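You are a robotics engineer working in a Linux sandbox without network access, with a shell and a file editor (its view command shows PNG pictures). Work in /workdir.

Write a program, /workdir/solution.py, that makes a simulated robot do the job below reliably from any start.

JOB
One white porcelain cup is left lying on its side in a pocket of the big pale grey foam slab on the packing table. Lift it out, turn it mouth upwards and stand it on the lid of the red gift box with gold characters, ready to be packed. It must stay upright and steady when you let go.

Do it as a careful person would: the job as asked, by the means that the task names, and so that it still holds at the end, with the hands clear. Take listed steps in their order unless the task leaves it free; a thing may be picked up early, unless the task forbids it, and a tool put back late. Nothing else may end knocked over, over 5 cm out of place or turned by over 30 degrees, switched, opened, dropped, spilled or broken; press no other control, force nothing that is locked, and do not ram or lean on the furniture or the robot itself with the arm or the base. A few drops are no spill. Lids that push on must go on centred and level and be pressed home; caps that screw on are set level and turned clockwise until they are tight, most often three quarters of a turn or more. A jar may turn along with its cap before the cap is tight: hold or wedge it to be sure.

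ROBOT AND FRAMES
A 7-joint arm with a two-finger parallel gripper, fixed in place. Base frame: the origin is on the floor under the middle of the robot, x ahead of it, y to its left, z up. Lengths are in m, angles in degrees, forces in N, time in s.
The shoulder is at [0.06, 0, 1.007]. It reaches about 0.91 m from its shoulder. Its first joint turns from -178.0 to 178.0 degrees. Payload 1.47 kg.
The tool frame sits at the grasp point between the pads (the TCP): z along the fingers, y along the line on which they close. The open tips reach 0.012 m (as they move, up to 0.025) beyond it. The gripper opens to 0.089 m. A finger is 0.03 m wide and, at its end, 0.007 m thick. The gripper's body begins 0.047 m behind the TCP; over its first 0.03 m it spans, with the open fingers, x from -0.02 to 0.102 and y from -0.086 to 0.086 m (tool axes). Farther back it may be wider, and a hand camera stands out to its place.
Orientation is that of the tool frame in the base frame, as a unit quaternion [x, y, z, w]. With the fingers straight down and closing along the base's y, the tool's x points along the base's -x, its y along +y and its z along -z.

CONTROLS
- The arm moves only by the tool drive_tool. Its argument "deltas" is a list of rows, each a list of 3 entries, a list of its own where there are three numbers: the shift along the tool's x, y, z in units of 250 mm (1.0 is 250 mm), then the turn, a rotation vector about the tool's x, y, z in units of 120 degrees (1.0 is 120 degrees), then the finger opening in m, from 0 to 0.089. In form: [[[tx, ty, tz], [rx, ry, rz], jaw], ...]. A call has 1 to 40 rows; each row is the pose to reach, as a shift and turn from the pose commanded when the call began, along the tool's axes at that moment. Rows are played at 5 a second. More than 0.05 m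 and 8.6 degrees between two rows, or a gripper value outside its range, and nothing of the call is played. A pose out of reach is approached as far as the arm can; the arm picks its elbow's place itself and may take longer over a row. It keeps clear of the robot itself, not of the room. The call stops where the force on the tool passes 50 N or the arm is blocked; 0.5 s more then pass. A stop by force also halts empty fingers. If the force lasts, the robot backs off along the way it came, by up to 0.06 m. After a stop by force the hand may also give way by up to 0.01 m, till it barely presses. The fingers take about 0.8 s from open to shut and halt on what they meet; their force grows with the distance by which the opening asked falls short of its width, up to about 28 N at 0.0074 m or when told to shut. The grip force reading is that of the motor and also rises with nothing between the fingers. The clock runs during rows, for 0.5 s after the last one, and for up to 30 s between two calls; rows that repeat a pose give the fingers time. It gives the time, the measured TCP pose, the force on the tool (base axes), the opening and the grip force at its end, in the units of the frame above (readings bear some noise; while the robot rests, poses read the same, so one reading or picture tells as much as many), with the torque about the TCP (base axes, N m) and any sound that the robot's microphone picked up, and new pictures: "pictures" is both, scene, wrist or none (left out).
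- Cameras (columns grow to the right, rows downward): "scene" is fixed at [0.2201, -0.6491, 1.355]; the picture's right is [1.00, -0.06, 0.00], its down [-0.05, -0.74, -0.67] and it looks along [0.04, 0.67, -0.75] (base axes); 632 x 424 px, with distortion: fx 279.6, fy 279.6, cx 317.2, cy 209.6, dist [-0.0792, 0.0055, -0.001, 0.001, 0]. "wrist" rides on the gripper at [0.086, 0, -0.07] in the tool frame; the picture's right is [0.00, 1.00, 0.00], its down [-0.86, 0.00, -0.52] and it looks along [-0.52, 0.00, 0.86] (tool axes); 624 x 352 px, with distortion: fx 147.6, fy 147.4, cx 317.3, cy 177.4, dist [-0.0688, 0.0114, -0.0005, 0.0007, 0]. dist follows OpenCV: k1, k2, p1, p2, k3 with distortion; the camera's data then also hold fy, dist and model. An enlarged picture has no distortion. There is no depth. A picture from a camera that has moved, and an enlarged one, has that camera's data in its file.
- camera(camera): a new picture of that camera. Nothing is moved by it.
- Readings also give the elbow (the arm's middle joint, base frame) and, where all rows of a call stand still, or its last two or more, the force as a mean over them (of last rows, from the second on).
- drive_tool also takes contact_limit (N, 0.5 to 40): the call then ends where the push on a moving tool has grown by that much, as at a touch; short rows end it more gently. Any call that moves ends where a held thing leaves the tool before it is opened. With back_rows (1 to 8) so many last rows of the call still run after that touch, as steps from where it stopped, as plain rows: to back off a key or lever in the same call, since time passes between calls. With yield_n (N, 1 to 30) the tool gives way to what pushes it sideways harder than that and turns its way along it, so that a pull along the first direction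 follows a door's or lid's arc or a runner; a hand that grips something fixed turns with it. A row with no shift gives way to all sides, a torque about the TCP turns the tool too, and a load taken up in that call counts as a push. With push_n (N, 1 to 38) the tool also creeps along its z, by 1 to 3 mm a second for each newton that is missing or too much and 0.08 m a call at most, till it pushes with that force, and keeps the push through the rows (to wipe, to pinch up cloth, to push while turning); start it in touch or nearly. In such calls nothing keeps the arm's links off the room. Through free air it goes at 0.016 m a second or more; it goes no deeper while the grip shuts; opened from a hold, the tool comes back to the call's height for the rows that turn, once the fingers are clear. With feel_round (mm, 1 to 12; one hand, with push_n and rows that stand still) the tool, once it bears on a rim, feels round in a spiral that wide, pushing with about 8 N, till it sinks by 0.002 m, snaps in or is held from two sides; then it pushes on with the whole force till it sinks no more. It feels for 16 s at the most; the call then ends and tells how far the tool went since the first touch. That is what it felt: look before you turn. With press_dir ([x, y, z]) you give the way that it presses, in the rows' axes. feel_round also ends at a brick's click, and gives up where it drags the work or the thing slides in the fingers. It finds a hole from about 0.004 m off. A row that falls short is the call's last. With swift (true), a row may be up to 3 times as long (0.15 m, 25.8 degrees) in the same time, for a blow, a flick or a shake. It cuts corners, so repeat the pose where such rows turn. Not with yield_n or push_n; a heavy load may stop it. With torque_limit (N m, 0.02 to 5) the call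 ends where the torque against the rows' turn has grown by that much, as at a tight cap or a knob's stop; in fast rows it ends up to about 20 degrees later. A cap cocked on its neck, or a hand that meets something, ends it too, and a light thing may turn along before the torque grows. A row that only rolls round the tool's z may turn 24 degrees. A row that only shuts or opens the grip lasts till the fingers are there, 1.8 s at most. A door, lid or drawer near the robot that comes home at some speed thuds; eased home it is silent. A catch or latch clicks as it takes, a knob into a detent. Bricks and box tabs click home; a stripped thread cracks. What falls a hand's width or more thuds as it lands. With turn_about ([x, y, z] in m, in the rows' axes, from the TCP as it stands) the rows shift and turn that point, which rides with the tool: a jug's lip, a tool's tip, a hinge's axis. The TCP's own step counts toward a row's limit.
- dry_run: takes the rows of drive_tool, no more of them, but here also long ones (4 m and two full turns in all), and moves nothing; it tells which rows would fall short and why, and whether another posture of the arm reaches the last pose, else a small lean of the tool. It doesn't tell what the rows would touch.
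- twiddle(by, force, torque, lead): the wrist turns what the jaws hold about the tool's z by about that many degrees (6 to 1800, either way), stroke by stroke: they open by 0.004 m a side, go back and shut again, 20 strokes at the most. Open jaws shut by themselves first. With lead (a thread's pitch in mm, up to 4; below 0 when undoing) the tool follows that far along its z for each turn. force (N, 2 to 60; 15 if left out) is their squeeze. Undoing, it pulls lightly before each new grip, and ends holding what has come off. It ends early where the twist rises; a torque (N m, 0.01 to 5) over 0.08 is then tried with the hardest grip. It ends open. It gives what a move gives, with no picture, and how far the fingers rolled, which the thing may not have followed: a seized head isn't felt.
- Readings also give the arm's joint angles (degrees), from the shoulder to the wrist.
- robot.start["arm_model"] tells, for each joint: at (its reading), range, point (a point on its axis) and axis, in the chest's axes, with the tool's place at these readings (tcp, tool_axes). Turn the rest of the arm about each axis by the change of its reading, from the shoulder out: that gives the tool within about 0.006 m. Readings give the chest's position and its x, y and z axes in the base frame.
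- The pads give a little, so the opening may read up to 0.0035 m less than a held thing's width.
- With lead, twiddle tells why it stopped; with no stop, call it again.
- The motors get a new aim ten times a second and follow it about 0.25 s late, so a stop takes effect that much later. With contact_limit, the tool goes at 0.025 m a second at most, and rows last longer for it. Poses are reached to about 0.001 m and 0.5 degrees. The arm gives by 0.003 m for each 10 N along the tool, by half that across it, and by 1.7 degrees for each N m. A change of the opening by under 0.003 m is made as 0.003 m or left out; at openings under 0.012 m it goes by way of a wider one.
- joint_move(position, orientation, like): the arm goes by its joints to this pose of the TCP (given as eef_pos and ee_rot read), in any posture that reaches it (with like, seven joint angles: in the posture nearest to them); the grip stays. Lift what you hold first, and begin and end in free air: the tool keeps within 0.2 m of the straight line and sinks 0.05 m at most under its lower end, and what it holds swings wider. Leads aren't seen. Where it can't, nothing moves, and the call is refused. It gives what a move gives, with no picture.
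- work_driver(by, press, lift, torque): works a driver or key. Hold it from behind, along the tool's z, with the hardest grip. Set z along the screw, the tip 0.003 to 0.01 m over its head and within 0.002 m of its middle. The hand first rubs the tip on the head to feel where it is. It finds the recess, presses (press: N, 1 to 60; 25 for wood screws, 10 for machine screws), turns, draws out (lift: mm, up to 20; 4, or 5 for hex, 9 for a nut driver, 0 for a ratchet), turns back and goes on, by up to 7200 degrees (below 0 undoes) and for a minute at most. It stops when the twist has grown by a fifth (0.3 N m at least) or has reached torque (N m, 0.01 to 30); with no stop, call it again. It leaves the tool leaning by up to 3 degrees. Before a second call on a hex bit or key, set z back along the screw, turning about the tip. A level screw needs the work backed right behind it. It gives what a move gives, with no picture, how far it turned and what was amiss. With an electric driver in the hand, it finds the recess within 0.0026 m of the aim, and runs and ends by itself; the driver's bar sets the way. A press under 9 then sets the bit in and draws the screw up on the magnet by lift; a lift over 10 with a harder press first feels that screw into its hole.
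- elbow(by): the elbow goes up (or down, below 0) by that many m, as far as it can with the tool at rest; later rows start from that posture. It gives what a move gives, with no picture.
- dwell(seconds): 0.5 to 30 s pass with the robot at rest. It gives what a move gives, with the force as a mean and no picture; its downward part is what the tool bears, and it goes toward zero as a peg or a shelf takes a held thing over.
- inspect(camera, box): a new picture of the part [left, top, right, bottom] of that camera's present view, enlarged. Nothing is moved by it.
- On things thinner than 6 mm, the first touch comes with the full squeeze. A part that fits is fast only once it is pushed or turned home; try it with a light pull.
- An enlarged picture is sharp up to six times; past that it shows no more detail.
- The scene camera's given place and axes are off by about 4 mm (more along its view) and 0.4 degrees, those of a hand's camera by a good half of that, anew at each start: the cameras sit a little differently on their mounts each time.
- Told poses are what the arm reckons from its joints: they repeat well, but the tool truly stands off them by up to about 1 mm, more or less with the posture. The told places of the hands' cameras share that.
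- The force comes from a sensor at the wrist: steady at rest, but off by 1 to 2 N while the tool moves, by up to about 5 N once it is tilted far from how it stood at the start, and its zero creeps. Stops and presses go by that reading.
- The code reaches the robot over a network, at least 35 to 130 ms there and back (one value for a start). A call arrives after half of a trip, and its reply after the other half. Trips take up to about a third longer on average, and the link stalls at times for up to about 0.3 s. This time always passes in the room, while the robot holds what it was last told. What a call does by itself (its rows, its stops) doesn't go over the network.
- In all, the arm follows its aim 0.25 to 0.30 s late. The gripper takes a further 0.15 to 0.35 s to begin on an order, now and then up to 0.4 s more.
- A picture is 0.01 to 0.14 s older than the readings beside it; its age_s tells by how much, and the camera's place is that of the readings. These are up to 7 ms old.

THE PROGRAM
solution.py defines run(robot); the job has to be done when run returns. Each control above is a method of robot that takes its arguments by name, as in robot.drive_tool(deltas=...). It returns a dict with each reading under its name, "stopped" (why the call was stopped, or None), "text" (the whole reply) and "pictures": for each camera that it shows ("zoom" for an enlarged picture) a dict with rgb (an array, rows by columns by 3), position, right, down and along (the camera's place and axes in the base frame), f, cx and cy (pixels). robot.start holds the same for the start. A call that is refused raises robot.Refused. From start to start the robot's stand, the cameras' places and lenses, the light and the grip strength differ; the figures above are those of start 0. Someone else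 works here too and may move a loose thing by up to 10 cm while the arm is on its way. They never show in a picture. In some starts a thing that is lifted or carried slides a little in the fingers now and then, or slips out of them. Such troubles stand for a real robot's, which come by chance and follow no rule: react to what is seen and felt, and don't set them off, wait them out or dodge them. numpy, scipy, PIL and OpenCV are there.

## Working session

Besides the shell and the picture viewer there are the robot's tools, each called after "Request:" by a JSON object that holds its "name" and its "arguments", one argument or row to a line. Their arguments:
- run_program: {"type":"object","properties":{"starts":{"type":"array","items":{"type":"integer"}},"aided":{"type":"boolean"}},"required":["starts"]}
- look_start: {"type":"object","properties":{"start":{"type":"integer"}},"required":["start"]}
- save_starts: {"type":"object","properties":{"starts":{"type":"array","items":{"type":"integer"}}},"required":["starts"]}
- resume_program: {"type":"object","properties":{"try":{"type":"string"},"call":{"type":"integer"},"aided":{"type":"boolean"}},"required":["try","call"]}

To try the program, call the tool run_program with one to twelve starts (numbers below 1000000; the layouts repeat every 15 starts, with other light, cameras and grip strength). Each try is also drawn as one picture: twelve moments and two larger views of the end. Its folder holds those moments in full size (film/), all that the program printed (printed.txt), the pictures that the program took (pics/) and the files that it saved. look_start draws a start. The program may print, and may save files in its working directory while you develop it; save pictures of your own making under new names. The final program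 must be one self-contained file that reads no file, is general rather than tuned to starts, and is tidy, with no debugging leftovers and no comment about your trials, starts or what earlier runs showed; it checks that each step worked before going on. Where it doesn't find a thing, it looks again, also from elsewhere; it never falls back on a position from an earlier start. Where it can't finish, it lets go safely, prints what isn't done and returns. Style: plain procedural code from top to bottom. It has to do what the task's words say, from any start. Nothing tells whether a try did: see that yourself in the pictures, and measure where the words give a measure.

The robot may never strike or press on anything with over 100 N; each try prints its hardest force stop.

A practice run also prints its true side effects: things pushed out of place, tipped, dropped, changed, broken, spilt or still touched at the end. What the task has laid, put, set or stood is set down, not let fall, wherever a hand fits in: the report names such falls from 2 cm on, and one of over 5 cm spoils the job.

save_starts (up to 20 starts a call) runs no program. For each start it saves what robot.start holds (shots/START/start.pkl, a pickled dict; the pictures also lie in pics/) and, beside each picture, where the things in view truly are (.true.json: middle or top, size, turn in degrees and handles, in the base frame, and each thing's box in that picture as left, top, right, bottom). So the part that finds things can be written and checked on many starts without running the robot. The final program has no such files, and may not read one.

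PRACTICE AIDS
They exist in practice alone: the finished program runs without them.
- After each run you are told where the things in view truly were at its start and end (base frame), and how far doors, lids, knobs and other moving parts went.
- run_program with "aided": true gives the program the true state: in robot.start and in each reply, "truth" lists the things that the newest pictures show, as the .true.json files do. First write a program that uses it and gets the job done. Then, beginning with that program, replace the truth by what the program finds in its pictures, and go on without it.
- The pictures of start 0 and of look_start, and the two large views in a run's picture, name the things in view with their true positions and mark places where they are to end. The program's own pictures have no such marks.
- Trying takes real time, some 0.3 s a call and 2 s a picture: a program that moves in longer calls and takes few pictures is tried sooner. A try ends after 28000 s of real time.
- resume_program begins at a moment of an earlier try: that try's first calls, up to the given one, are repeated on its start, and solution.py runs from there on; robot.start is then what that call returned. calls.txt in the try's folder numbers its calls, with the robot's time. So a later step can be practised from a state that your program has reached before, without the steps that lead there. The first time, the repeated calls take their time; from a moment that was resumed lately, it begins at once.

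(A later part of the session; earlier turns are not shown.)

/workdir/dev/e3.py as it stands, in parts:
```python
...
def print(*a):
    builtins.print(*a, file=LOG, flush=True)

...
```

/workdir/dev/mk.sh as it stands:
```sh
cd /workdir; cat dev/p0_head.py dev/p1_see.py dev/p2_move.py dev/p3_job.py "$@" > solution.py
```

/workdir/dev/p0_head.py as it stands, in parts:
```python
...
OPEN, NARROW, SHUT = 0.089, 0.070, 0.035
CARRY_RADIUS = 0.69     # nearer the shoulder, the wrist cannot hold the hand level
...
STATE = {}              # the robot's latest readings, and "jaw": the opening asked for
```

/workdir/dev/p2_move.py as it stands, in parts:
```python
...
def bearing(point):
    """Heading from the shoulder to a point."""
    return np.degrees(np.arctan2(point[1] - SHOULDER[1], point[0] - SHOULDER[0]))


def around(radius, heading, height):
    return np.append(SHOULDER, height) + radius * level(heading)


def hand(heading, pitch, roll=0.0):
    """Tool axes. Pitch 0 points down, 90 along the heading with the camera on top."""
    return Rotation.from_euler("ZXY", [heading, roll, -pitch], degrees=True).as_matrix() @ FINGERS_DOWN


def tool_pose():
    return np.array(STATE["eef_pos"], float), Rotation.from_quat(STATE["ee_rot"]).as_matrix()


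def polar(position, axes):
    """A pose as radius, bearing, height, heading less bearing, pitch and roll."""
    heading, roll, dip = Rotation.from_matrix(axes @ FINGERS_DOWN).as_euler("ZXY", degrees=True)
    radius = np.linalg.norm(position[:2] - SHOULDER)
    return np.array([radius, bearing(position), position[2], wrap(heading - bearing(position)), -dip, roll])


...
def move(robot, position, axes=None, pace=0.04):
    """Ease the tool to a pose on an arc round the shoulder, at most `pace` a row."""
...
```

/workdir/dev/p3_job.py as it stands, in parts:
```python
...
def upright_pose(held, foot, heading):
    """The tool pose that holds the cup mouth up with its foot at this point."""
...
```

Request:
{"name": "run_program", "arguments": {
  "starts": [0,1,2,3,4,5,6,7,8],
  "aided": true
}}

```text
start 0: the program ran to its end; ended at 77 s after 41 calls; force stops 0; side effects: none; picture: runs/013_start0/film.png
truly, at the start (base frame, m): porcelain cup middle [0.721, -0.259, 0.803], turned 115.0 degrees; small gift box lid middle [0.41, -0.622, 0.837], turned -135.0 degrees; foam insert middle [0.655, -0.309, 0.778], turned -45.0 degrees
truly, at the end (base frame, m): porcelain cup middle [0.408, -0.624, 0.867], turned -31.0 degrees; small gift box lid middle [0.41, -0.622, 0.837], turned -135.0 degrees; small gift box middle [0.41, -0.622, 0.798], turned -135.0 degrees; tasting bowl middle [0.495, -0.764, 0.773], turned -135.0 degrees; pressed tea button middle [0.583, -0.661, 0.761], turned -135.0 degrees; tea dish middle [0.594, -0.65, 0.759], turned -135.0 degrees; pressed tea button middle [0.605, -0.64, 0.761], turned -135.0 degrees; dial middle [0.071, -0.849, 0.798], turned to 0.0 degrees (shut 0.0, open 355.0); tea cup middle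 [0.566, -0.919, 0.767], turned -135.0 degrees
truly, parts that move: tea scale tare button slides from 0 (shut) to 2 (open) mm: -0 at the start, -0 to -0 on the way, -0 at the end; dial turns from 0 (shut) to 355 (open) degrees: 0 at the start, 0 to 0 on the way, 0 at the end
Done: the cup stands mouth up on the lid.

start 1: the program ran to its end; ended at 80 s after 45 calls; force stops 0; side effects: none; picture: runs/013_start1/film.png
truly, at the start (base frame, m): porcelain cup middle [0.685, -0.224, 0.803], turned 115.0 degrees; small gift box lid middle [0.375, -0.587, 0.837], turned -135.0 degrees; foam insert middle [0.62, -0.273, 0.778], turned -45.0 degrees
truly, at the end (base frame, m): porcelain cup middle [0.377, -0.592, 0.867], turned -31.0 degrees; small gift box lid middle [0.375, -0.587, 0.837], turned -135.0 degrees; small gift box middle [0.375, -0.587, 0.798], turned -135.0 degrees; tasting bowl middle [0.46, -0.728, 0.773], turned -135.0 degrees; pressed tea button middle [0.548, -0.626, 0.761], turned -135.0 degrees; tea dish middle [0.559, -0.615, 0.759], turned -135.0 degrees; pressed tea button middle [0.569, -0.604, 0.761], turned -135.0 degrees; tea cup middle [0.531, -0.884, 0.767], turned -135.0 degrees; dial middle [0.036, -0.813, 0.798], turned to 0.0 degrees (shut 0.0, open 355.0)
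truly, parts that move: tea scale tare button slides from 0 (shut) to 2 (open) mm: -0 at the start, -0 to -0 on the way, -0 at the end; dial turns from 0 (shut) to 355 (open) degrees: 0 at the start, 0 to 0 on the way, 0 at the end
Done: the cup stands mouth up on the lid.

start 2: the program ran to its end; ended at 81 s after 45 calls; force stops 0; side effects: none; picture: runs/013_start2/film.png
truly, at the start (base frame, m): porcelain cup middle [0.65, -0.259, 0.803], turned 115.0 degrees; small gift box lid middle [0.34, -0.622, 0.837], turned -135.0 degrees
truly, at the end (base frame, m): porcelain cup middle [0.352, -0.627, 0.867], turned -28.0 degrees; small gift box lid middle [0.34, -0.622, 0.837], turned -135.0 degrees; tasting bowl middle [0.424, -0.764, 0.773], turned -135.0 degrees; pressed tea button middle [0.513, -0.661, 0.761], turned -135.0 degrees; tea dish middle [0.523, -0.65, 0.759], turned -135.0 degrees; pressed tea button middle [0.534, -0.64, 0.761], turned -135.0 degrees; tea cup middle [0.495, -0.919, 0.767], turned -135.0 degrees; foam insert middle [0.584, -0.309, 0.778], turned -45.0 degrees; worn gift box lid middle [0.666, -0.81, 0.82], turned -133.0 degrees
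truly, parts that move: tea scale tare button slides from 0 (shut) to 2 (open) mm: -0 at the start, -0 to -0 on the way, -0 at the end
Done: the cup stands mouth up on the lid.

start 3: the program ran to its end; ended at 75 s after 42 calls; force stops 0; side effects: none; picture: runs/013_start3/film.png
truly, at the start (base frame, m): porcelain cup middle [0.721, -0.259, 0.803], turned 115.0 degrees; small gift box lid middle [0.41, -0.622, 0.837], turned -135.0 degrees
truly, at the end (base frame, m): porcelain cup middle [0.41, -0.624, 0.867], turned -29.0 degrees; small gift box lid middle [0.41, -0.622, 0.837], turned -135.0 degrees; tasting bowl middle [0.495, -0.764, 0.773], turned -135.0 degrees; pressed tea button middle [0.583, -0.661, 0.761], turned -135.0 degrees; tea dish middle [0.594, -0.65, 0.759], turned -135.0 degrees; pressed tea button middle [0.605, -0.64, 0.761], turned -135.0 degrees; dial middle [0.071, -0.849, 0.798], turned to 0.0 degrees (shut 0.0, open 355.0); tea cup middle [0.566, -0.919, 0.767], turned -135.0 degrees
truly, parts that move: tea scale tare button slides from 0 (shut) to 2 (open) mm: -0 at the start, -0 to -0 on the way, -0 at the end; dial turns from 0 (shut) to 355 (open) degrees: 0 at the start, 0 to 0 on the way, 0 at the end
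Done: the cup stands mouth up on the lid.

start 4: the program ran to its end; ended at 76 s after 43 calls; force stops 0; side effects: none; picture: runs/013_start4/film.png
truly, at the start (base frame, m): porcelain cup middle [0.685, -0.224, 0.803], turned 115.0 degrees; small gift box lid middle [0.375, -0.587, 0.837], turned -135.0 degrees; foam insert middle [0.62, -0.273, 0.778], turned -45.0 degrees
truly, at the end (base frame, m): porcelain cup middle [0.369, -0.594, 0.867], turned -28.0 degrees; small gift box lid middle [0.375, -0.587, 0.837], turned -135.0 degrees; small gift box middle [0.375, -0.587, 0.798], turned -135.0 degrees; tasting bowl middle [0.46, -0.728, 0.773], turned -135.0 degrees; pressed tea button middle [0.548, -0.626, 0.761], turned -135.0 degrees; tea dish middle [0.559, -0.615, 0.759], turned -135.0 degrees; pressed tea button middle [0.569, -0.604, 0.761], turned -135.0 degrees; dial middle [0.036, -0.813, 0.798], turned to 0.0 degrees (shut 0.0, open 355.0); tea cup middle [0.531, -0.884, 0.767], turned -135.0 degrees
truly, parts that move: tea scale tare button slides from 0 (shut) to 2 (open) mm: -0 at the start, -0 to -0 on the way, -0 at the end; dial turns from 0 (shut) to 355 (open) degrees: 0 at the start, 0 to 0 on the way, 0 at the end
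Done: the cup stands mouth up on the lid.

start 5: the program ran to its end; ended at 76 s after 41 calls; force stops 0; side effects: none; picture: runs/013_start5/film.png
truly, at the start (base frame, m): porcelain cup middle [0.65, -0.259, 0.803], turned 115.0 degrees; small gift box lid middle [0.34, -0.622, 0.837], turned -135.0 degrees; small gift box middle [0.34, -0.622, 0.798], turned -135.0 degrees
truly, at the end (base frame, m): porcelain cup middle [0.343, -0.619, 0.867], turned -30.0 degrees; small gift box lid middle [0.34, -0.622, 0.837], turned -135.0 degrees; tasting bowl middle [0.424, -0.764, 0.773], turned -135.0 degrees; pressed tea button middle [0.513, -0.661, 0.761], turned -135.0 degrees; tea dish middle [0.523, -0.65, 0.759], turned -135.0 degrees; pressed tea button middle [0.534, -0.64, 0.761], turned -135.0 degrees; foam insert middle [0.585, -0.309, 0.778], turned -45.0 degrees; tea cup middle [0.495, -0.919, 0.767], turned -135.0 degrees; dial middle [0.0, -0.849, 0.798], turned to 0.0 degrees (shut 0.0, open 355.0)
truly, parts that move: tea scale tare button slides from 0 (shut) to 2 (open) mm: -0 at the start, -0 to -0 on the way, -0 at the end; dial turns from 0 (shut) to 355 (open) degrees: 0 at the start, 0 to 0 on the way, 0 at the end
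Done: the cup stands mouth up on the lid.

start 6: the program ran to its end; ended at 262 s after 130 calls; force stops 0; side effects: none; picture: runs/013_start6/film.png
truly, at the start (base frame, m): porcelain cup middle [0.721, -0.259, 0.803], turned 115.0 degrees; small gift box lid middle [0.41, -0.622, 0.837], turned -135.0 degrees
truly, at the end (base frame, m): porcelain cup middle [0.408, -0.626, 0.867], turned -29.0 degrees; small gift box lid middle [0.41, -0.622, 0.837], turned -135.0 degrees; tasting bowl middle [0.495, -0.764, 0.773], turned -135.0 degrees; pressed tea button middle [0.583, -0.661, 0.761], turned -135.0 degrees; tea dish middle [0.594, -0.65, 0.759], turned -135.0 degrees; pressed tea button middle [0.605, -0.64, 0.761], turned -135.0 degrees; dial middle [0.071, -0.849, 0.798], turned to 0.0 degrees (shut 0.0, open 355.0); tea cup middle [0.566, -0.919, 0.767], turned -135.0 degrees
truly, parts that move: tea scale tare button slides from 0 (shut) to 2 (open) mm: -0 at the start, -0 to -0 on the way, -0 at the end; dial turns from 0 (shut) to 355 (open) degrees: 0 at the start, 0 to 0 on the way, 0 at the end
Done: the cup stands mouth up on the lid.

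start 7: the program ran to its end; ended at 75 s after 41 calls; force stops 0; side effects: none; picture: runs/013_start7/film.png
truly, at the start (base frame, m): porcelain cup middle [0.685, -0.224, 0.803], turned 115.0 degrees; small gift box lid middle [0.375, -0.587, 0.837], turned -135.0 degrees; small gift box middle [0.375, -0.587, 0.798], turned -135.0 degrees
truly, at the end (base frame, m): porcelain cup middle [0.374, -0.588, 0.867], turned -31.0 degrees; small gift box lid middle [0.375, -0.587, 0.837], turned -135.0 degrees; small gift box middle [0.375, -0.587, 0.798], turned -135.0 degrees; tasting bowl middle [0.46, -0.728, 0.773], turned -135.0 degrees; pressed tea button middle [0.548, -0.626, 0.761], turned -135.0 degrees; tea dish middle [0.559, -0.615, 0.759], turned -135.0 degrees; pressed tea button middle [0.569, -0.604, 0.761], turned -135.0 degrees; foam insert middle [0.62, -0.273, 0.778], turned -45.0 degrees; dial middle [0.036, -0.813, 0.798], turned to 0.0 degrees (shut 0.0, open 355.0)
truly, parts that move: tea scale tare button slides from 0 (shut) to 2 (open) mm: -0 at the start, -0 to -0 on the way, -0 at the end; dial turns from 0 (shut) to 355 (open) degrees: 0 at the start, 0 to 0 on the way, 0 at the end
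Done: the cup stands mouth up on the lid.

start 8: the program ran to its end; ended at 77 s after 40 calls; force stops 0; side effects: none; picture: runs/013_start8/film.png
truly, at the start (base frame, m): porcelain cup middle [0.65, -0.259, 0.803], turned 115.0 degrees; small gift box lid middle [0.34, -0.622, 0.837], turned -135.0 degrees; foam insert middle [0.585, -0.309, 0.778], turned -45.0 degrees
truly, at the end (base frame, m): porcelain cup middle [0.338, -0.624, 0.867], turned -29.0 degrees; small gift box lid middle [0.34, -0.622, 0.837], turned -135.0 degrees; tasting bowl middle [0.424, -0.764, 0.773], turned -135.0 degrees; pressed tea button middle [0.513, -0.661, 0.761], turned -135.0 degrees; tea dish middle [0.523, -0.65, 0.759], turned -135.0 degrees; pressed tea button middle [0.534, -0.64, 0.761], turned -135.0 degrees; dial middle [0.0, -0.849, 0.798], turned to 0.0 degrees (shut 0.0, open 355.0); tea cup middle [0.495, -0.919, 0.767], turned -135.0 degrees; foam insert middle [0.584, -0.309, 0.778], turned -45.0 degrees
truly, parts that move: tea scale tare button slides from 0 (shut) to 2 (open) mm: -0 at the start, -0 to -0 on the way, -0 at the end; dial turns from 0 (shut) to 355 (open) degrees: 0 at the start, 0 to 0 on the way, 0 at the end
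Done: the cup stands mouth up on the lid.
```

```bash
cd /workdir; grep -c FAULT runs/013_*/log.txt | tr '\n' ' '; echo; for s in 4 5; do echo == $s; head -14 runs/013_start$s/log.txt | sed -E 's/\| w.*cpu/cpu/' | cut -c1-170; done; echo == 6;  grep -A60 FAULT runs/013_start6/log.txt | grep -vE "travel True|measure_slab" | sed -E 's/\| w.*z /z /' | cut -c1-220
```

```text
runs/013_start0/log.txt:1 runs/013_start1/log.txt:1 runs/013_start2/log.txt:0 runs/013_start3/log.txt:1 runs/013_start4/log.txt:0 runs/013_start5/log.txt:0 runs/013_start6/log.txt:1 runs/013_start7/log.txt:0 runs/013_start8/log.txt:0 
== 4
  3.5 travel True cpu 0.0  ([0.685, -0.224, 0.803], 84)
  6.3 measure_slab {middle:[ 0.623 -0.272  0.807] tint:[0.091 0.019]} cpu 0.2  ([0.685, -0.224, 0.803], 84)
  6.3 fit_box [ 0.373 -0.594  0.843 45.919] cpu 0.6  ([0.685, -0.224, 0.803], 84)
  6.3 cream_spots ([ 0.691 -0.22   0.808]) cpu 0.1  ([0.685, -0.224, 0.803], 84)
 13.7 fit_cup {centre:[ 0.687 -0.223  0.805] axis:[0.704 0.706 0.079] support:0.905} cpu 6.3  ([0.685, -0.224, 0.803], 84)
 23.9 fit_cup {centre:[ 0.687 -0.221  0.805] axis:[0.7   0.707 0.104] support:0.965} cpu 0.5  ([0.685, -0.224, 0.803], 84)
 36.7 lower_to_touch True cpu 0.0  ([0.685, -0.224, 0.801], 84)
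 40.7 fit_cup {centre:[ 0.685 -0.222  0.837] axis:[0.695 0.713 0.094] support:0.866} cpu 0.6  ([0.685, -0.224, 0.837], 85)
 40.7 look_at_held {centre:[-0.015 -0.001  0.023] axis:[ 0.996 -0.009 -0.09 ]} cpu 0.6  ([0.685, -0.224, 0.837], 85)
 40.7 pick_up {centre:[-0.015 -0.001  0.023] axis:[ 0.996 -0.009 -0.09 ]} cpu 1.2  ([0.685, -0.224, 0.837], 85)
 54.7 fit_box [ 0.372 -0.592  0.844 46.771] cpu 0.3  ([0.519, -0.516, 0.914], 1)
 58.4 box_in_place True cpu 0.0  ([0.372, -0.594, 0.899], 1)
 58.4 fit_cup {centre:[ 0.374 -0.592  0.899] axis:[-0.033 -0.012  0.999] support:0.715} cpu 0.6  ([0.372, -0.594, 0.899], 1)
 58.4 look_at_held {centre:[-0.016 -0.002  0.024] axis:[ 0.995  0.021 -0.102]} cpu 0.6  ([0.372, -0.594, 0.899], 1)
== 5
  2.9 travel True cpu 0.0  ([0.65, -0.259, 0.803], 84)
  5.3 measure_slab {middle:[ 0.583 -0.308  0.804] tint:[ 0.071 -0.006]} cpu 0.3  ([0.65, -0.259, 0.803], 84)
  5.3 fit_box [ 0.339 -0.622  0.845 45.307] cpu 0.5  ([0.65, -0.259, 0.803], 84)
  5.3 cream_spots ([ 0.652 -0.256  0.806]) cpu 0.1  ([0.65, -0.259, 0.803], 84)
 12.8 fit_cup {centre:[ 0.648 -0.258  0.801] axis:[0.707 0.702 0.087] support:0.925} cpu 6.8  ([0.65, -0.259, 0.803], 84)
 23.7 fit_cup {centre:[ 0.649 -0.259  0.803] axis:[0.705 0.702 0.1  ] support:0.971} cpu 0.5  ([0.65, -0.259, 0.803], 84)
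 33.0 lower_to_touch True cpu 0.0  ([0.65, -0.259, 0.801], 84)
 37.2 fit_cup {centre:[ 0.647 -0.26   0.835] axis:[0.694 0.712 0.104] support:0.868} cpu 0.8  ([0.65, -0.259, 0.837], 84)
 37.2 look_at_held {centre:[-0.016 -0.     0.026] axis:[ 0.995 -0.013 -0.1  ]} cpu 0.8  ([0.65, -0.259, 0.837], 84)
 37.2 pick_up {centre:[-0.016 -0.     0.026] axis:[ 0.995 -0.013 -0.1  ]} cpu 1.4  ([0.65, -0.259, 0.837], 84)
 52.0 fit_box [ 0.344 -0.619  0.85  44.908] cpu 0.3  ([0.483, -0.542, 0.924], 1)
 55.5 box_in_place True cpu 0.0  ([0.337, -0.615, 0.918], 5)
 55.5 fit_cup {centre:[ 0.339 -0.617  0.916] axis:[-0.059  0.091  0.994] support:0.856} cpu 0.6  ([0.337, -0.615, 0.918], 5)
 55.5 look_at_held {centre:[-0.007  0.001  0.022] axis:[ 0.978 -0.036 -0.204]} cpu 0.6  ([0.337, -0.615, 0.918], 5)
== 6
FAULT notouch
 70.7 set_down None z 0.9 cpu 0.0  ([0.408, -0.627, 0.867], 1)
101.3 lower_to_touch True z 0.9 cpu 0.0  ([0.722, -0.259, 0.803], 84)
106.2 let_go None z 0.0 cpu 0.0  ([0.721, -0.259, 0.802], 82)
106.2 put_back None z 0.0 cpu 0.1  ([0.721, -0.259, 0.802], 82)
107.7 move False z -0.2 cpu 0.0 ([-20.7, 70.7, 2.8, 21.6, -2.6, 87.6, -64.7], None, '[ 0.732 -0.247  0.907]') ([0.721, -0.259, 0.802], 82)
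115.3 fit_box [ 0.414 -0.625  0.842 45.284] z 0.1 cpu 0.5  ([0.721, -0.259, 0.802], 82)
115.3 cream_spots ([ 0.728 -0.255  0.805],[ 0.532 -0.664  0.761]) z 0.1 cpu 0.0  ([0.721, -0.259, 0.802], 82)
122.7 fit_cup {centre:[ 0.724 -0.258  0.801] axis:[0.703 0.702 0.119] support:0.877} z 0.0 cpu 5.8  ([0.721, -0.259, 0.802], 82)
131.5 fit_cup {centre:[ 0.723 -0.255  0.802] axis:[0.698 0.701 0.144] support:0.964} z -0.1 cpu 0.5  ([0.721, -0.259, 0.802], 82)
140.0 lower_to_touch True z 1.7 cpu 0.0  ([0.721, -0.26, 0.801], 82)
144.9 fit_cup {centre:[ 0.72  -0.257  0.836] axis:[0.702 0.71  0.058] support:0.830} z -0.4 cpu 0.5  ([0.72, -0.26, 0.838], 87)
144.9 look_at_held {centre:[-0.018 -0.002  0.025] axis:[ 0.998 -0.007 -0.059]} z -0.4 cpu 0.5  ([0.72, -0.26, 0.838], 87)
144.9 pick_up {centre:[-0.018 -0.002  0.025] axis:[ 0.998 -0.007 -0.059]} z -0.4 cpu 1.1  ([0.72, -0.26, 0.838], 87)
156.2 move False z -0.8 cpu 0.0 ([-31.1, 22.9, -3.9, 121.0, 175.0, 49.8, -174.9], None, '[ 0.517 -0.484  0.933]') ([0.634, -0.382, 0.912], 1)
156.2 carry_to_box None z -0.8 cpu 0.0  ([0.634, -0.382, 0.912], 1)
160.1 move False z -0.5 cpu 0.0 ([-27.2, 21.6, -2.0, 122.7, 175.0, 50.2, -175.7], None, '[ 0.671 -0.223  0.932]') ([0.662, -0.319, 0.912], 1)
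183.9 lower_to_touch True z 0.9 cpu 0.0  ([0.719, -0.26, 0.803], 87)
188.7 let_go None z -0.2 cpu 0.0  ([0.719, -0.26, 0.802], 82)
188.7 put_back None z -0.2 cpu 0.1  ([0.719, -0.26, 0.802], 82)
190.5 move False z -0.5 cpu 0.0 ([-18.0, 68.2, -8.9, 25.7, 8.3, 86.2, -66.5], None, '[ 0.732 -0.245  0.907]') ([0.719, -0.26, 0.802], 82)
198.1 fit_box [ 0.415 -0.626  0.841 46.133] z -0.2 cpu 0.6  ([0.719, -0.26, 0.802], 82)
198.1 cream_spots ([ 0.725 -0.256  0.806]) z -0.2 cpu 0.0  ([0.719, -0.26, 0.802], 82)
205.8 fit_cup {centre:[ 0.722 -0.259  0.801] axis:[0.708 0.697 0.117] support:0.852} z -0.1 cpu 6.0  ([0.719, -0.26, 0.802], 82)
214.7 fit_cup {centre:[ 0.72  -0.256  0.802] axis:[0.696 0.704 0.143] support:0.958} z -0.4 cpu 0.4  ([0.719, -0.26, 0.802], 82)
222.7 lower_to_touch True z 1.2 cpu 0.0  ([0.719, -0.26, 0.802], 82)
226.5 fit_cup {centre:[ 0.719 -0.258  0.834] axis:[0.693 0.709 0.13 ] support:0.859} z -0.6 cpu 0.5  ([0.719, -0.26, 0.837], 83)
226.5 look_at_held {centre:[-0.015 -0.002  0.027] axis:[ 0.991 -0.017 -0.131]} z -0.6 cpu 0.5  ([0.719, -0.26, 0.837], 83)
226.5 pick_up {centre:[-0.015 -0.002  0.027] axis:[ 0.991 -0.017 -0.131]} z -0.6 cpu 1.0  ([0.719, -0.26, 0.837], 83)
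240.1 fit_box [ 0.413 -0.626  0.846 45.984] z -1.0 cpu 0.3  ([0.532, -0.5, 0.912], 1)
243.8 box_in_place True z -0.9 cpu 0.0  ([0.409, -0.626, 0.901], 1)
243.8 fit_cup {centre:[ 0.414 -0.627  0.901] axis:[-0.035  0.006  0.999] support:0.710} z -0.9 cpu 0.4  ([0.409, -0.626, 0.901], 1)
243.8 look_at_held {centre:[-0.016 -0.003  0.029] axis:[ 0.986  0.001 -0.164]} z -0.9 cpu 0.4  ([0.409, -0.626, 0.901], 1)
243.8 carry_to_box ({centre:[-0.016 -0.003  0.029] axis:[ 0.986  0.001 -0.164]},[ 0.413 -0.626  0.846 45.984]) z -0.9 cpu 0.8  ([0.409, -0.626, 0.901], 1)
254.6 lower_to_touch True z 0.1 cpu 0.0  ([0.407, -0.625, 0.867], 2)
260.1 let_go None z -0.7 cpu 0.0  ([0.408, -0.626, 0.867], 0)
260.1 set_down [ 0.413 -0.626  0.866] z -0.7 cpu 0.0  ([0.408, -0.626, 0.867], 0)
262.2 fit_cup {centre:[ 0.411 -0.625  0.869] axis:[-0.006  0.01   1.   ] support:0.895} z -0.5 cpu 1.1  ([0.408, -0.626, 0.867], 0)
262.2 stays_standing True z -0.5 cpu 1.2  ([0.408, -0.626, 0.867], 0)
```

```bash
cd /workdir; awk '$2>139 && $2<158' runs/013_start6/calls.txt | tr '\n' ';'; grep -l "move False.* 17[0-9]\.[0-9], " runs/*/log.txt; grep -n "def \|move(" dev/e3.py | head -30
```

```text
70 140.0 s dwell;71 141.8 s drive_tool;72 144.9 s drive_tool;73 145.0 s inspect;74 153.4 s drive_tool;75 156.2 s drive_tool;76 157.3 s dwell;runs/013_start6/log.txt
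1:def thing(r, n):
5:def settle(robot, jaw, n=2, **kw):
10:def print(*a):
14:def tool(yaw, pitch):
17:def sweep(robot, r, p1, yaw1, pitch1, jaw, step=0.02, turn=5):
34:def run(robot):
41:def job(robot, out):
49:    def log(name, r):
52:    def snap(name, P=None, half=0.05, cams="wrist"):
62:    r = robot.joint_move(position=p.tolist(), orientation=Rot.from_matrix(R).as_quat().tolist(), like=[np.degrees(az), 10, 0, 80, 0, 70, 0])
```

```bash
cd /workdir; cat > dev/x1.py <<'EOF'

def J(tag):
    print(tag, np.round(STATE["joint angles"]).astype(int), np.round(polar(*tool_pose()), 2), np.round(STATE["elbow"], 2), STATE["t"], STATE["grip_width"])
_drive = drive
def drive(robot, poses, **options):
    ok = True
    for k in range(0, len(poses), 6):
        ok = _drive(robot, poses[k:k + 6], **options); J("   ")
    return ok
def run(robot):
    STATE.update(robot.start, jaw=SHUT); STATE.update(robot.dwell(seconds=0.5))
    held = {"centre": np.array([-0.018, -0.002, 0.025]), "axis": np.array([0.998, -0.007, -0.059])}
    J("start")
    heading = bearing(tool_pose()[0])
    position, axes = upright_pose(held, around(CARRY_RADIUS, heading, 0.897), heading)
    if VARIANT == 1:
        print(move(robot, around(0.68, heading, tool_pose()[0][2] + 0.03), hand(heading, 20), pace=0.025))
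    print(move(robot, position, axes, pace=0.025))
    heading = -61 + 14
    print(move(robot, *upright_pose(held, around(CARRY_RADIUS, heading, 0.897), heading), pace=0.025))
VARIANT = 0
EOF
sh dev/mk.sh dev/x1.py
```

```text
(no output)
```

Request:
{"name": "resume_program", "arguments": {
  "try": "013_start6",
  "call": 73
}}

```text
start 6: the program ran to its end; ended at 165 s after 12 calls; force stops 0; side effects: white cup is still touched; picture: runs/014_start6/film.png
truly, at the start (base frame, m): porcelain cup middle [0.721, -0.259, 0.803], turned 115.0 degrees; small gift box lid middle [0.41, -0.622, 0.837], turned -135.0 degrees
truly, at the end (base frame, m): porcelain cup middle [0.529, -0.506, 0.913], turned -32.0 degrees; small gift box lid middle [0.41, -0.622, 0.837], turned -135.0 degrees; small gift box middle [0.41, -0.622, 0.798], turned -135.0 degrees; pressed tea button middle [0.605, -0.64, 0.761], turned -135.0 degrees; tea dish middle [0.594, -0.65, 0.759], turned -135.0 degrees; pressed tea button middle [0.583, -0.661, 0.761], turned -135.0 degrees; foam insert middle [0.655, -0.309, 0.778], turned -45.0 degrees; tasting bowl middle [0.495, -0.764, 0.773], turned -135.0 degrees; worn gift box lid middle [0.736, -0.81, 0.82], turned -133.0 degrees; teapot lid middle [0.854, -0.699, 0.812], turned -63.0 degrees; worn gift box middle [0.736, -0.81, 0.789], turned -133.0 degrees; clay teapot lid middle [0.915, -0.544, 0.807], turned -135.0 degrees; teapot middle [0.861, -0.705, 0.779], turned 138.0 degrees; clay teapot middle [0.92, -0.552, 0.777], turned 119.0 degrees
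truly, parts that move: tea scale tare button slides from 0 (shut) to 2 (open) mm: -0 at the start, -0 to -0 on the way, -0 at the end; dial turns from 0 (shut) to 355 (open) degrees: 0 at the start, 0 to 0 on the way, 0 at the end
start [-21  72   4  22  -4  86 -64] [ 7.200e-01 -2.009e+01  8.600e-01  6.512e+01 -1.500e-01 -6.000e-02] [ 0.34 -0.1   1.05] 144.6 0.0541
    [-23  58   3  48   3  72 -63] [  0.71 -20.04   0.86  60.48   5.92   0.14] [ 0.31 -0.1   1.12] 146.4 0.0541
    [-30  44   8  74  14  52 -62] [  0.71 -20.23   0.88  50.24  20.36  -0.09] [ 0.27 -0.11  1.18] 148.2 0.0541
    [-41  33  20  98  37  23 -73] [  0.69 -20.12   0.89  35.09  39.7   -0.15] [ 0.22 -0.12  1.22] 150.0 0.0541
    [ -78   66   83  108   59  -29 -118] [  0.68 -20.11   0.91  19.73  59.9    0.48] [ 0.17 -0.25  1.12] 152.7 0.0541
    [ -79   94   91  120   15  -56 -103] [  0.67 -20.38   0.92   7.82  76.56   0.4 ] [ 0.17 -0.28  0.98] 155.3 0.0541
    [-76  99  87 121  -4 -65 -94] [  0.67 -20.25   0.93   0.61  85.94   0.2 ] [ 0.18 -0.27  0.96] 157.1 0.0541
    [-75 100  87 120  -6 -65 -93] [  0.67 -20.31   0.93   0.25  86.8    0.42] [ 0.18 -0.26  0.95] 158.3 0.0541
True
    [-81 100  86 120  -6 -65 -93] [  0.67 -26.14   0.93   0.3   86.75   0.42] [ 0.16 -0.28  0.96] 160.1 0.0541
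    [-93  99  86 120  -6 -66 -93] [  0.67 -37.71   0.93   0.21  86.61   0.39] [ 0.1  -0.29  0.96] 161.9 0.0541
    [-101   99   86  120   -6  -66  -92] [ 6.700e-01 -4.639e+01  9.300e-01 -1.000e-02  8.665e+01  4.100e-01] [ 0.06 -0.29  0.96] 163.7 0.0541
    [-102   99   86  120   -5  -66  -92] [  0.67 -47.19   0.93   0.14  86.61   0.47] [ 0.05 -0.29  0.96] 164.9 0.0541
True
```

```bash
cd /workdir; cat $(ls -d runs/* | tail -1)/printed.txt; sed -i 's/^VARIANT = 0/VARIANT = 1/' dev/x1.py; sh dev/mk.sh dev/x1.py
```

```text
start [-21  72   4  22  -4  86 -64] [ 7.200e-01 -2.009e+01  8.600e-01  6.512e+01 -1.500e-01 -6.000e-02] [ 0.34 -0.1   1.05] 144.6 0.0541
    [-23  58   3  48   3  72 -63] [  0.71 -20.04   0.86  60.48   5.92   0.14] [ 0.31 -0.1   1.12] 146.4 0.0541
    [-30  44   8  74  14  52 -62] [  0.71 -20.23   0.88  50.24  20.36  -0.09] [ 0.27 -0.11  1.18] 148.2 0.0541
    [-41  33  20  98  37  23 -73] [  0.69 -20.12   0.89  35.09  39.7   -0.15] [ 0.22 -0.12  1.22] 150.0 0.0541
    [ -78   66   83  108   59  -29 -118] [  0.68 -20.11   0.91  19.73  59.9    0.48] [ 0.17 -0.25  1.12] 152.7 0.0541
    [ -79   94   91  120   15  -56 -103] [  0.67 -20.38   0.92   7.82  76.56   0.4 ] [ 0.17 -0.28  0.98] 155.3 0.0541
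    [-76  99  87 121  -4 -65 -94] [  0.67 -20.25   0.93   0.61  85.94   0.2 ] [ 0.18 -0.27  0.96] 157.1 0.0541
    [-75 100  87 120  -6 -65 -93] [  0.67 -20.31   0.93   0.25  86.8    0.42] [ 0.18 -0.26  0.95] 158.3 0.0541
True
    [-81 100  86 120  -6 -65 -93] [  0.67 -26.14   0.93   0.3   86.75   0.42] [ 0.16 -0.28  0.96] 160.1 0.0541
    [-93  99  86 120  -6 -66 -93] [  0.67 -37.71   0.93   0.21  86.61   0.39] [ 0.1  -0.29  0.96] 161.9 0.0541
    [-101   99   86  120   -6  -66  -92] [ 6.700e-01 -4.639e+01  9.300e-01 -1.000e-02  8.665e+01  4.100e-01] [ 0.06 -0.29  0.96] 163.7 0.0541
    [-102   99   86  120   -5  -66  -92] [  0.67 -47.19   0.93   0.14  86.61   0.47] [ 0.05 -0.29  0.96] 164.9 0.0541
True
```

Request:
{"name": "resume_program", "arguments": {
  "try": "013_start6",
  "call": 73
}}

```text
start 6: the program ran to its end; ended at 167 s after 15 calls; force stops 0; side effects: white cup is still touched; picture: runs/015_start6/film.png
truly, at the start (base frame, m): porcelain cup middle [0.721, -0.259, 0.803], turned 115.0 degrees; small gift box lid middle [0.41, -0.622, 0.837], turned -135.0 degrees
truly, at the end (base frame, m): porcelain cup middle [0.53, -0.506, 0.912], turned -32.0 degrees; small gift box lid middle [0.41, -0.622, 0.837], turned -135.0 degrees; small gift box middle [0.41, -0.622, 0.798], turned -135.0 degrees; pressed tea button middle [0.605, -0.64, 0.761], turned -135.0 degrees; tea dish middle [0.594, -0.65, 0.759], turned -135.0 degrees; pressed tea button middle [0.583, -0.661, 0.761], turned -135.0 degrees; foam insert middle [0.655, -0.309, 0.778], turned -45.0 degrees; tasting bowl middle [0.495, -0.764, 0.773], turned -135.0 degrees; worn gift box lid middle [0.736, -0.81, 0.82], turned -133.0 degrees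; teapot lid middle [0.854, -0.699, 0.812], turned -63.0 degrees; worn gift box middle [0.736, -0.81, 0.789], turned -133.0 degrees; clay teapot lid middle [0.915, -0.544, 0.807], turned -135.0 degrees; teapot middle [0.861, -0.705, 0.779], turned 138.0 degrees; clay teapot middle [0.92, -0.552, 0.777], turned 119.0 degrees
truly, parts that move: tea scale tare button slides from 0 (shut) to 2 (open) mm: -0 at the start, -0 to -0 on the way, -0 at the end
start [-21  72   4  22  -4  86 -64] [  0.72 -20.12   0.86  65.15  -0.19  -0.17] [ 0.34 -0.1   1.05] 144.6 0.0541
    [-21  59   1  45   2  74 -56] [ 7.100e-01 -2.012e+01  8.600e-01  5.493e+01  2.900e+00  5.000e-02] [ 0.32 -0.1   1.11] 146.4 0.0541
    [-21  45  -1  70   8  57 -38] [  0.7  -20.11   0.87  32.36  10.3    0.28] [ 0.29 -0.09  1.18] 148.2 0.0541
    [-16  36  -6  87  10  41 -17] [  0.69 -20.09   0.88  10.42  16.87  -0.31] [ 0.26 -0.06  1.22] 150.2 0.0541
    [-11  33 -11  93   9  36  -5] [  0.68 -20.12   0.89  -0.14  19.69  -0.23] [ 0.26 -0.05  1.23] 152.0 0.0541
    [-12  32 -10  93   9  35  -6] [  0.68 -20.11   0.89  -0.1   20.1    0.19] [ 0.25 -0.05  1.23] 152.8 0.0541
True
    [-12  28  -9 104  11  18  -8] [ 6.800e-01 -2.012e+01  8.900e-01 -2.000e-02  3.037e+01  1.000e-01] [ 0.24 -0.04  1.24] 154.6 0.0541
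    [-29  28  12 120  13 -22 -14] [ 6.700e-01 -2.018e+01  9.100e-01  5.000e-02  5.376e+01  5.300e-01] [ 0.22 -0.08  1.24] 156.4 0.0541
    [-34  39  18 122   3 -56 -12] [  0.67 -20.31   0.93   0.1   76.11   0.17] [ 0.25 -0.11  1.2 ] 158.2 0.0541
    [-34  46  17 119  -1 -70 -11] [  0.67 -20.26   0.93   0.2   86.64   0.39] [ 0.27 -0.12  1.17] 160.0 0.0541
    [-34  46  17 119  -2 -70 -11] [  0.67 -20.33   0.93   0.27  86.48   0.37] [ 0.27 -0.13  1.17] 160.8 0.0541
True
    [-38  46  14 119  -2 -70  -9] [  0.67 -26.12   0.93   0.36  86.57   0.46] [ 0.26 -0.14  1.17] 162.6 0.0541
    [-46  45  11 119  -1 -70  -7] [ 6.700e-01 -3.768e+01  9.300e-01  2.000e-02  8.641e+01  4.900e-01] [ 0.24 -0.17  1.18] 164.4 0.0541
    [-52  45   7 119  -1 -70  -4] [  0.67 -46.5    0.93   0.19  86.74   0.19] [ 0.21 -0.19  1.18] 166.2 0.0541
    [-52  45   6 119  -1 -70  -4] [  0.67 -47.14   0.93   0.39  86.71   0.26] [ 0.21 -0.19  1.18] 167.4 0.0541
True
```

```bash
cd /workdir && cat dev/mk.sh && wc -l dev/p*.py && cat dev/p0_head.py dev/p2_move.py
```

```text
cd /workdir; cat dev/p0_head.py dev/p1_see.py dev/p2_move.py dev/p3_job.py "$@" > solution.py
   40 dev/p0_head.py
  353 dev/p1_see.py
  225 dev/p2_move.py
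  202 dev/p3_job.py
   31 dev/p9_log.py
  851 total
"""Take the porcelain cup out of the foam slab and stand it on the red gift box.

The pocket leaves only the upper half of the cup free, so the fingertips rest on
the foam and pinch it across the rim from above. The hand then swings up to
nearly level, which turns the mouth upwards, and lowers the cup until it touches
the lid. Lengths are in m, angles in degrees, forces in N.
"""
import itertools

import cv2
import numpy as np
from scipy.optimize import least_squares
from scipy.spatial import ConvexHull
from scipy.spatial.transform import Rotation

UP = np.array([0.0, 0.0, 1.0])

# The cup's outside as (height above its middle, radius), from foot to rim.
CUP_PROFILE = np.array([
    (-16.5, 12.9), (-15.5, 15.8), (-13.5, 18.7), (-10.5, 21.4), (-6.5, 23.7),
    (-1.5, 25.6), (4.5, 27.2), (10.5, 28.4), (14.0, 27.7), (16.5, 26.9)]) / 1000
CUP_HALF_HEIGHT = CUP_PROFILE[-1, 0]
RIM_RADIUS, FOOT_RADIUS = 0.0264, 0.0124     # where these show as edges
POCKET_AREA = 0.062 * 0.040
SLAB_AREA = 0.33 * 0.44
# Length, width and level of the lid's top, the lid's lower edge and the box's bottom.
BOX_LEVELS = np.array([(0.200, 0.150, 0.0), (0.200, 0.150, -0.026), (0.192, 0.142, -0.100)])
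BENCH_HEIGHT = 0.8      # rough working height, only to aim the first look
MIN_SUPPORT = 0.52      # share of the cup's edges that a picture has to bear out

SHOULDER = np.array([0.06, 0.0])
CAMERA_IN_TOOL = np.array([0.086, 0.0, -0.07])
FINGERS_DOWN = np.diag([1.0, -1.0, -1.0])
TIP_REACH = 0.020       # of the fingertips beyond the TCP at the cup's width
OPEN, NARROW, SHUT = 0.089, 0.070, 0.035
CARRY_RADIUS = 0.69     # nearer the shoulder, the wrist cannot hold the hand level
LOOK_PITCH = 17         # of the hand while its camera looks down
ATTEMPTS = 5

STATE = {}              # the robot's latest readings, and "jaw": the opening asked for


# ---------------------------------------------------------------- moving

def wrap(angle):
    return (angle + 180) % 360 - 180


def level(heading):
    """The level unit vector with this heading."""
    return np.array([np.cos(np.radians(heading)), np.sin(np.radians(heading)), 0.0])


def bearing(point):
    """Heading from the shoulder to a point."""
    return np.degrees(np.arctan2(point[1] - SHOULDER[1], point[0] - SHOULDER[0]))


def around(radius, heading, height):
    return np.append(SHOULDER, height) + radius * level(heading)


def hand(heading, pitch, roll=0.0):
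    """Tool axes. Pitch 0 points down, 90 along the heading with the camera on top."""
    return Rotation.from_euler("ZXY", [heading, roll, -pitch], degrees=True).as_matrix() @ FINGERS_DOWN


def tool_pose():
    return np.array(STATE["eef_pos"], float), Rotation.from_quat(STATE["ee_rot"]).as_matrix()


def polar(position, axes):
    """A pose as radius, bearing, height, heading less bearing, pitch and roll."""
    heading, roll, dip = Rotation.from_matrix(axes @ FINGERS_DOWN).as_euler("ZXY", degrees=True)
    radius = np.linalg.norm(position[:2] - SHOULDER)
    return np.array([radius, bearing(position), position[2], wrap(heading - bearing(position)), -dip, roll])


def arrived(position, axes):
    here, now = tool_pose()
    return np.linalg.norm(here - position) < 0.008 and Rotation.from_matrix(now.T @ axes).magnitude() < 0.06


def drive(robot, poses, **options):
    """Play tool poses as rows; tells whether the last one was reached."""
    for first in range(0, len(poses), 40):
        origin, now = tool_pose()
        part = poses[first:first + 40]
        rows = [[(now.T @ (position - origin) / 0.25).tolist(),
                 (Rotation.from_matrix(now.T @ axes).as_rotvec(degrees=True) / 120).tolist(),
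                 STATE["jaw"]] for position, axes in part]
        STATE.update(robot.drive_tool(deltas=rows, **options))
        if STATE["stopped"] or not arrived(*part[-1]):
            return False
    return True


def move(robot, position, axes=None, pace=0.04):
    """Ease the tool to a pose on an arc round the shoulder, at most `pace` a row."""
    axes = tool_pose()[1] if axes is None else axes
    start = polar(*tool_pose())
    change = polar(position, axes) - start
    way = np.linalg.norm([change[0], np.radians(change[1]) * max(start[0], start[0] + change[0]), change[2]])
    turn = np.linalg.norm([change[1] + change[3], change[4], change[5]])
    share = np.linspace(0, 1, 2 + int(np.ceil(1.5 * max(way, turn / 180) / pace)))[1:]
    stages = start + np.outer(np.append(share * share * (3 - 2 * share), 1), change)
    return drive(robot, [(around(*stage[:3]), hand(stage[1] + stage[3], *stage[4:])) for stage in stages])


def travel(robot, position, axes):
    """Take the empty hand to a high pose and the arm to a plain, elbow-up posture."""
    here, _ = tool_pose()
    if here[2] < position[2] - 0.1:
        move(robot, here + 0.035 * UP, pace=0.02)
        radius, heading = polar(*tool_pose())[:2]
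        move(robot, around(min(radius, 0.62), heading, position[2] - 0.08), hand(heading, LOOK_PITCH))
    try:
        STATE.update(robot.joint_move(position=position.tolist(),
                                      orientation=Rotation.from_matrix(axes).as_quat().tolist(),
                                      like=[float(bearing(position)), 10, 0, 80, 0, 70, 0]))
    except robot.Refused:
        return move(robot, position, axes)
    return arrived(position, axes)


def set_jaw(robot, opening, rows=2):
    STATE["jaw"] = opening
    drive(robot, [tool_pose()] * rows)


def upward_force(robot):
    STATE.update(robot.dwell(seconds=0.5))
    return STATE["wrist_force"][2]


def lower_to_touch(robot, bottom):
    """Sink straight down till something bears the hand, or to this TCP height; tells if it does."""
    free = upward_force(robot)
    for _ in range(6):
        here, axes = tool_pose()
        if here[2] < bottom + 0.001:
            break
        drops = np.arange(0.001, here[2] - bottom + 0.001, 0.001)
        drive(robot, [(here - drop * UP, axes) for drop in drops], contact_limit=3.0)
        # The hand gives way after a touch, so a hard surface may show only as a second stop at the same height.
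        stuck = STATE["stopped"] and here[2] - tool_pose()[0][2] < 0.001
        if stuck or upward_force(robot) - free > 1.2:
            return True
    return False


def holding():
    return STATE["jaw"] == SHUT and 0.044 < STATE["grip_width"] < 0.062


# ---------------------------------------------------------------- looking

def picture(robot, camera="wrist"):
    return robot.camera(camera=camera)["pictures"][camera]


def close_up(robot, point, radius):
    """An enlarged wrist picture of the surroundings of a point."""
    position, axes = tool_pose()
    start = robot.start["pictures"]["wrist"]
    turn = axes @ Rotation.from_quat(robot.start["ee_rot"]).as_matrix().T
    view = {**start, "position": position + axes @ CAMERA_IN_TOOL,
            **{key: turn @ start[key] for key in ("right", "down", "along")}}
    corners = project(view, point + radius * np.array([view["right"], view["down"], -view["right"], -view["down"]]))
    size = np.array(start["rgb"].shape[1::-1])
    low = np.clip(corners.min(axis=0), 0, size - 40)
    high = np.clip(corners.max(axis=0), low + 40, size)
    return robot.inspect(camera="wrist", box=[int(value) for value in (*low, *high)])["pictures"]["zoom"]


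def eye_pose(point, outward, sideways, height):
    """The tool pose that puts the wrist camera so far from a point, looking down."""
    heading = bearing(point)
    axes = hand(heading, LOOK_PITCH)
    eye = np.append(point[:2], height) + outward * level(heading) + sideways * level(heading + 90)
    return eye - axes @ CAMERA_IN_TOOL, axes


def survey(robot, point):
    """Two enlarged and two wide pictures of the place round a point, from side by side."""
    pair, wide = [], []
    for go, sideways in ((travel, 0.08), (move, -0.08)):
        go(robot, *eye_pose(point, -0.04, sideways, point[2] + 0.37))
        pair.append(close_up(robot, point, 0.24))
        wide.append(picture(robot))
    return pair, wide


def look_around(robot):
    """Pictures of both cameras from one bearing after another, the nearest first."""
    here = bearing(tool_pose()[0])
    for heading in sorted(range(-120, 121, 40), key=lambda angle: abs(angle - here)):
        travel(robot, around(0.5, heading, BENCH_HEIGHT + 0.33), hand(heading, 30))
        yield [picture(robot), picture(robot, "scene")]


def find_slab(robot, pics):
    """The slab with the pictures that it was measured in, or None."""
    for some in itertools.chain([pics], look_around(robot)):
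        for pic in some:
            seen = slab_in(pic, BENCH_HEIGHT)
            if seen is None:
                continue
            guess = np.append(on_level(pic, seen["pockets"], BENCH_HEIGHT).mean(axis=0), BENCH_HEIGHT)
            pair, wide = survey(robot, guess)
            slab = measure_slab(pair, BENCH_HEIGHT)
            if slab is not None:
                return {**slab, "pair": pair, "wide": wide}
    return None


def find_box(robot, pics):
    box = fit_box(pics)
    if box is not None:
        return box
    for some in look_around(robot):
        rough = fit_box(some + pics[:1])
        if rough is not None:
            return fit_box(survey(robot, rough[:3])[1])
    return None


def hidden_below(slab, point):
    """The height under which a pocket hides a cup at this point."""
    return slab["middle"][2] + 0.001 if inside(slab["outline"], point) > 0 else 0.0


def study_cup(robot, spot, slab, height):
    """The cup's pose from three close pictures of a spot, taken from this height, or None."""
    pics = []
    for outward, sideways in ((0.02, -0.07), (-0.05, 0.0), (0.02, 0.07)):
        move(robot, *eye_pose(spot, outward, sideways, height))
        pics.append(close_up(robot, spot, 0.055))
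    return fit_cup(pics, spot, floor=hidden_below(slab, spot))


def likely_spots(robot, slab, places):
    """Cream spots on the slab, then those round the given places and the slab's four quarters."""
    top = slab["middle"][2]
    for spot in cream_spots(slab["pair"], slab["tint"], top):
        if inside(slab["outline"], spot) > -0.02 and -0.015 < spot[2] - top < 0.045:
            yield spot
    quarters = (cv2.boxPoints(cv2.minAreaRect(slab["outline"])) + slab["middle"][:2]) / 2
    for place in [*places, *quarters]:
        spots = cream_spots(survey(robot, np.append(place[:2], top))[0], slab["tint"], top)
        yield from sorted(spots, key=lambda spot: np.linalg.norm(spot[:2] - place[:2]))[:3]


def find_cup(robot, slab, box, places):
    """The cup, or None. A spot within reach is studied twice at most, the second time from higher up."""
    tried = []
    for spot in likely_spots(robot, slab, places):
        times = sum(np.linalg.norm(spot - old) < 0.02 for old in tried)
        if times > 1 or np.linalg.norm(spot[:2] - SHOULDER) > 0.8:
            continue
        tried.append(spot)
        cup = study_cup(robot, spot, slab, max(spot[2] + 0.19, box[2] + 0.15) + 0.04 * times)
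        if cup is not None:
            return cup
    return None
```

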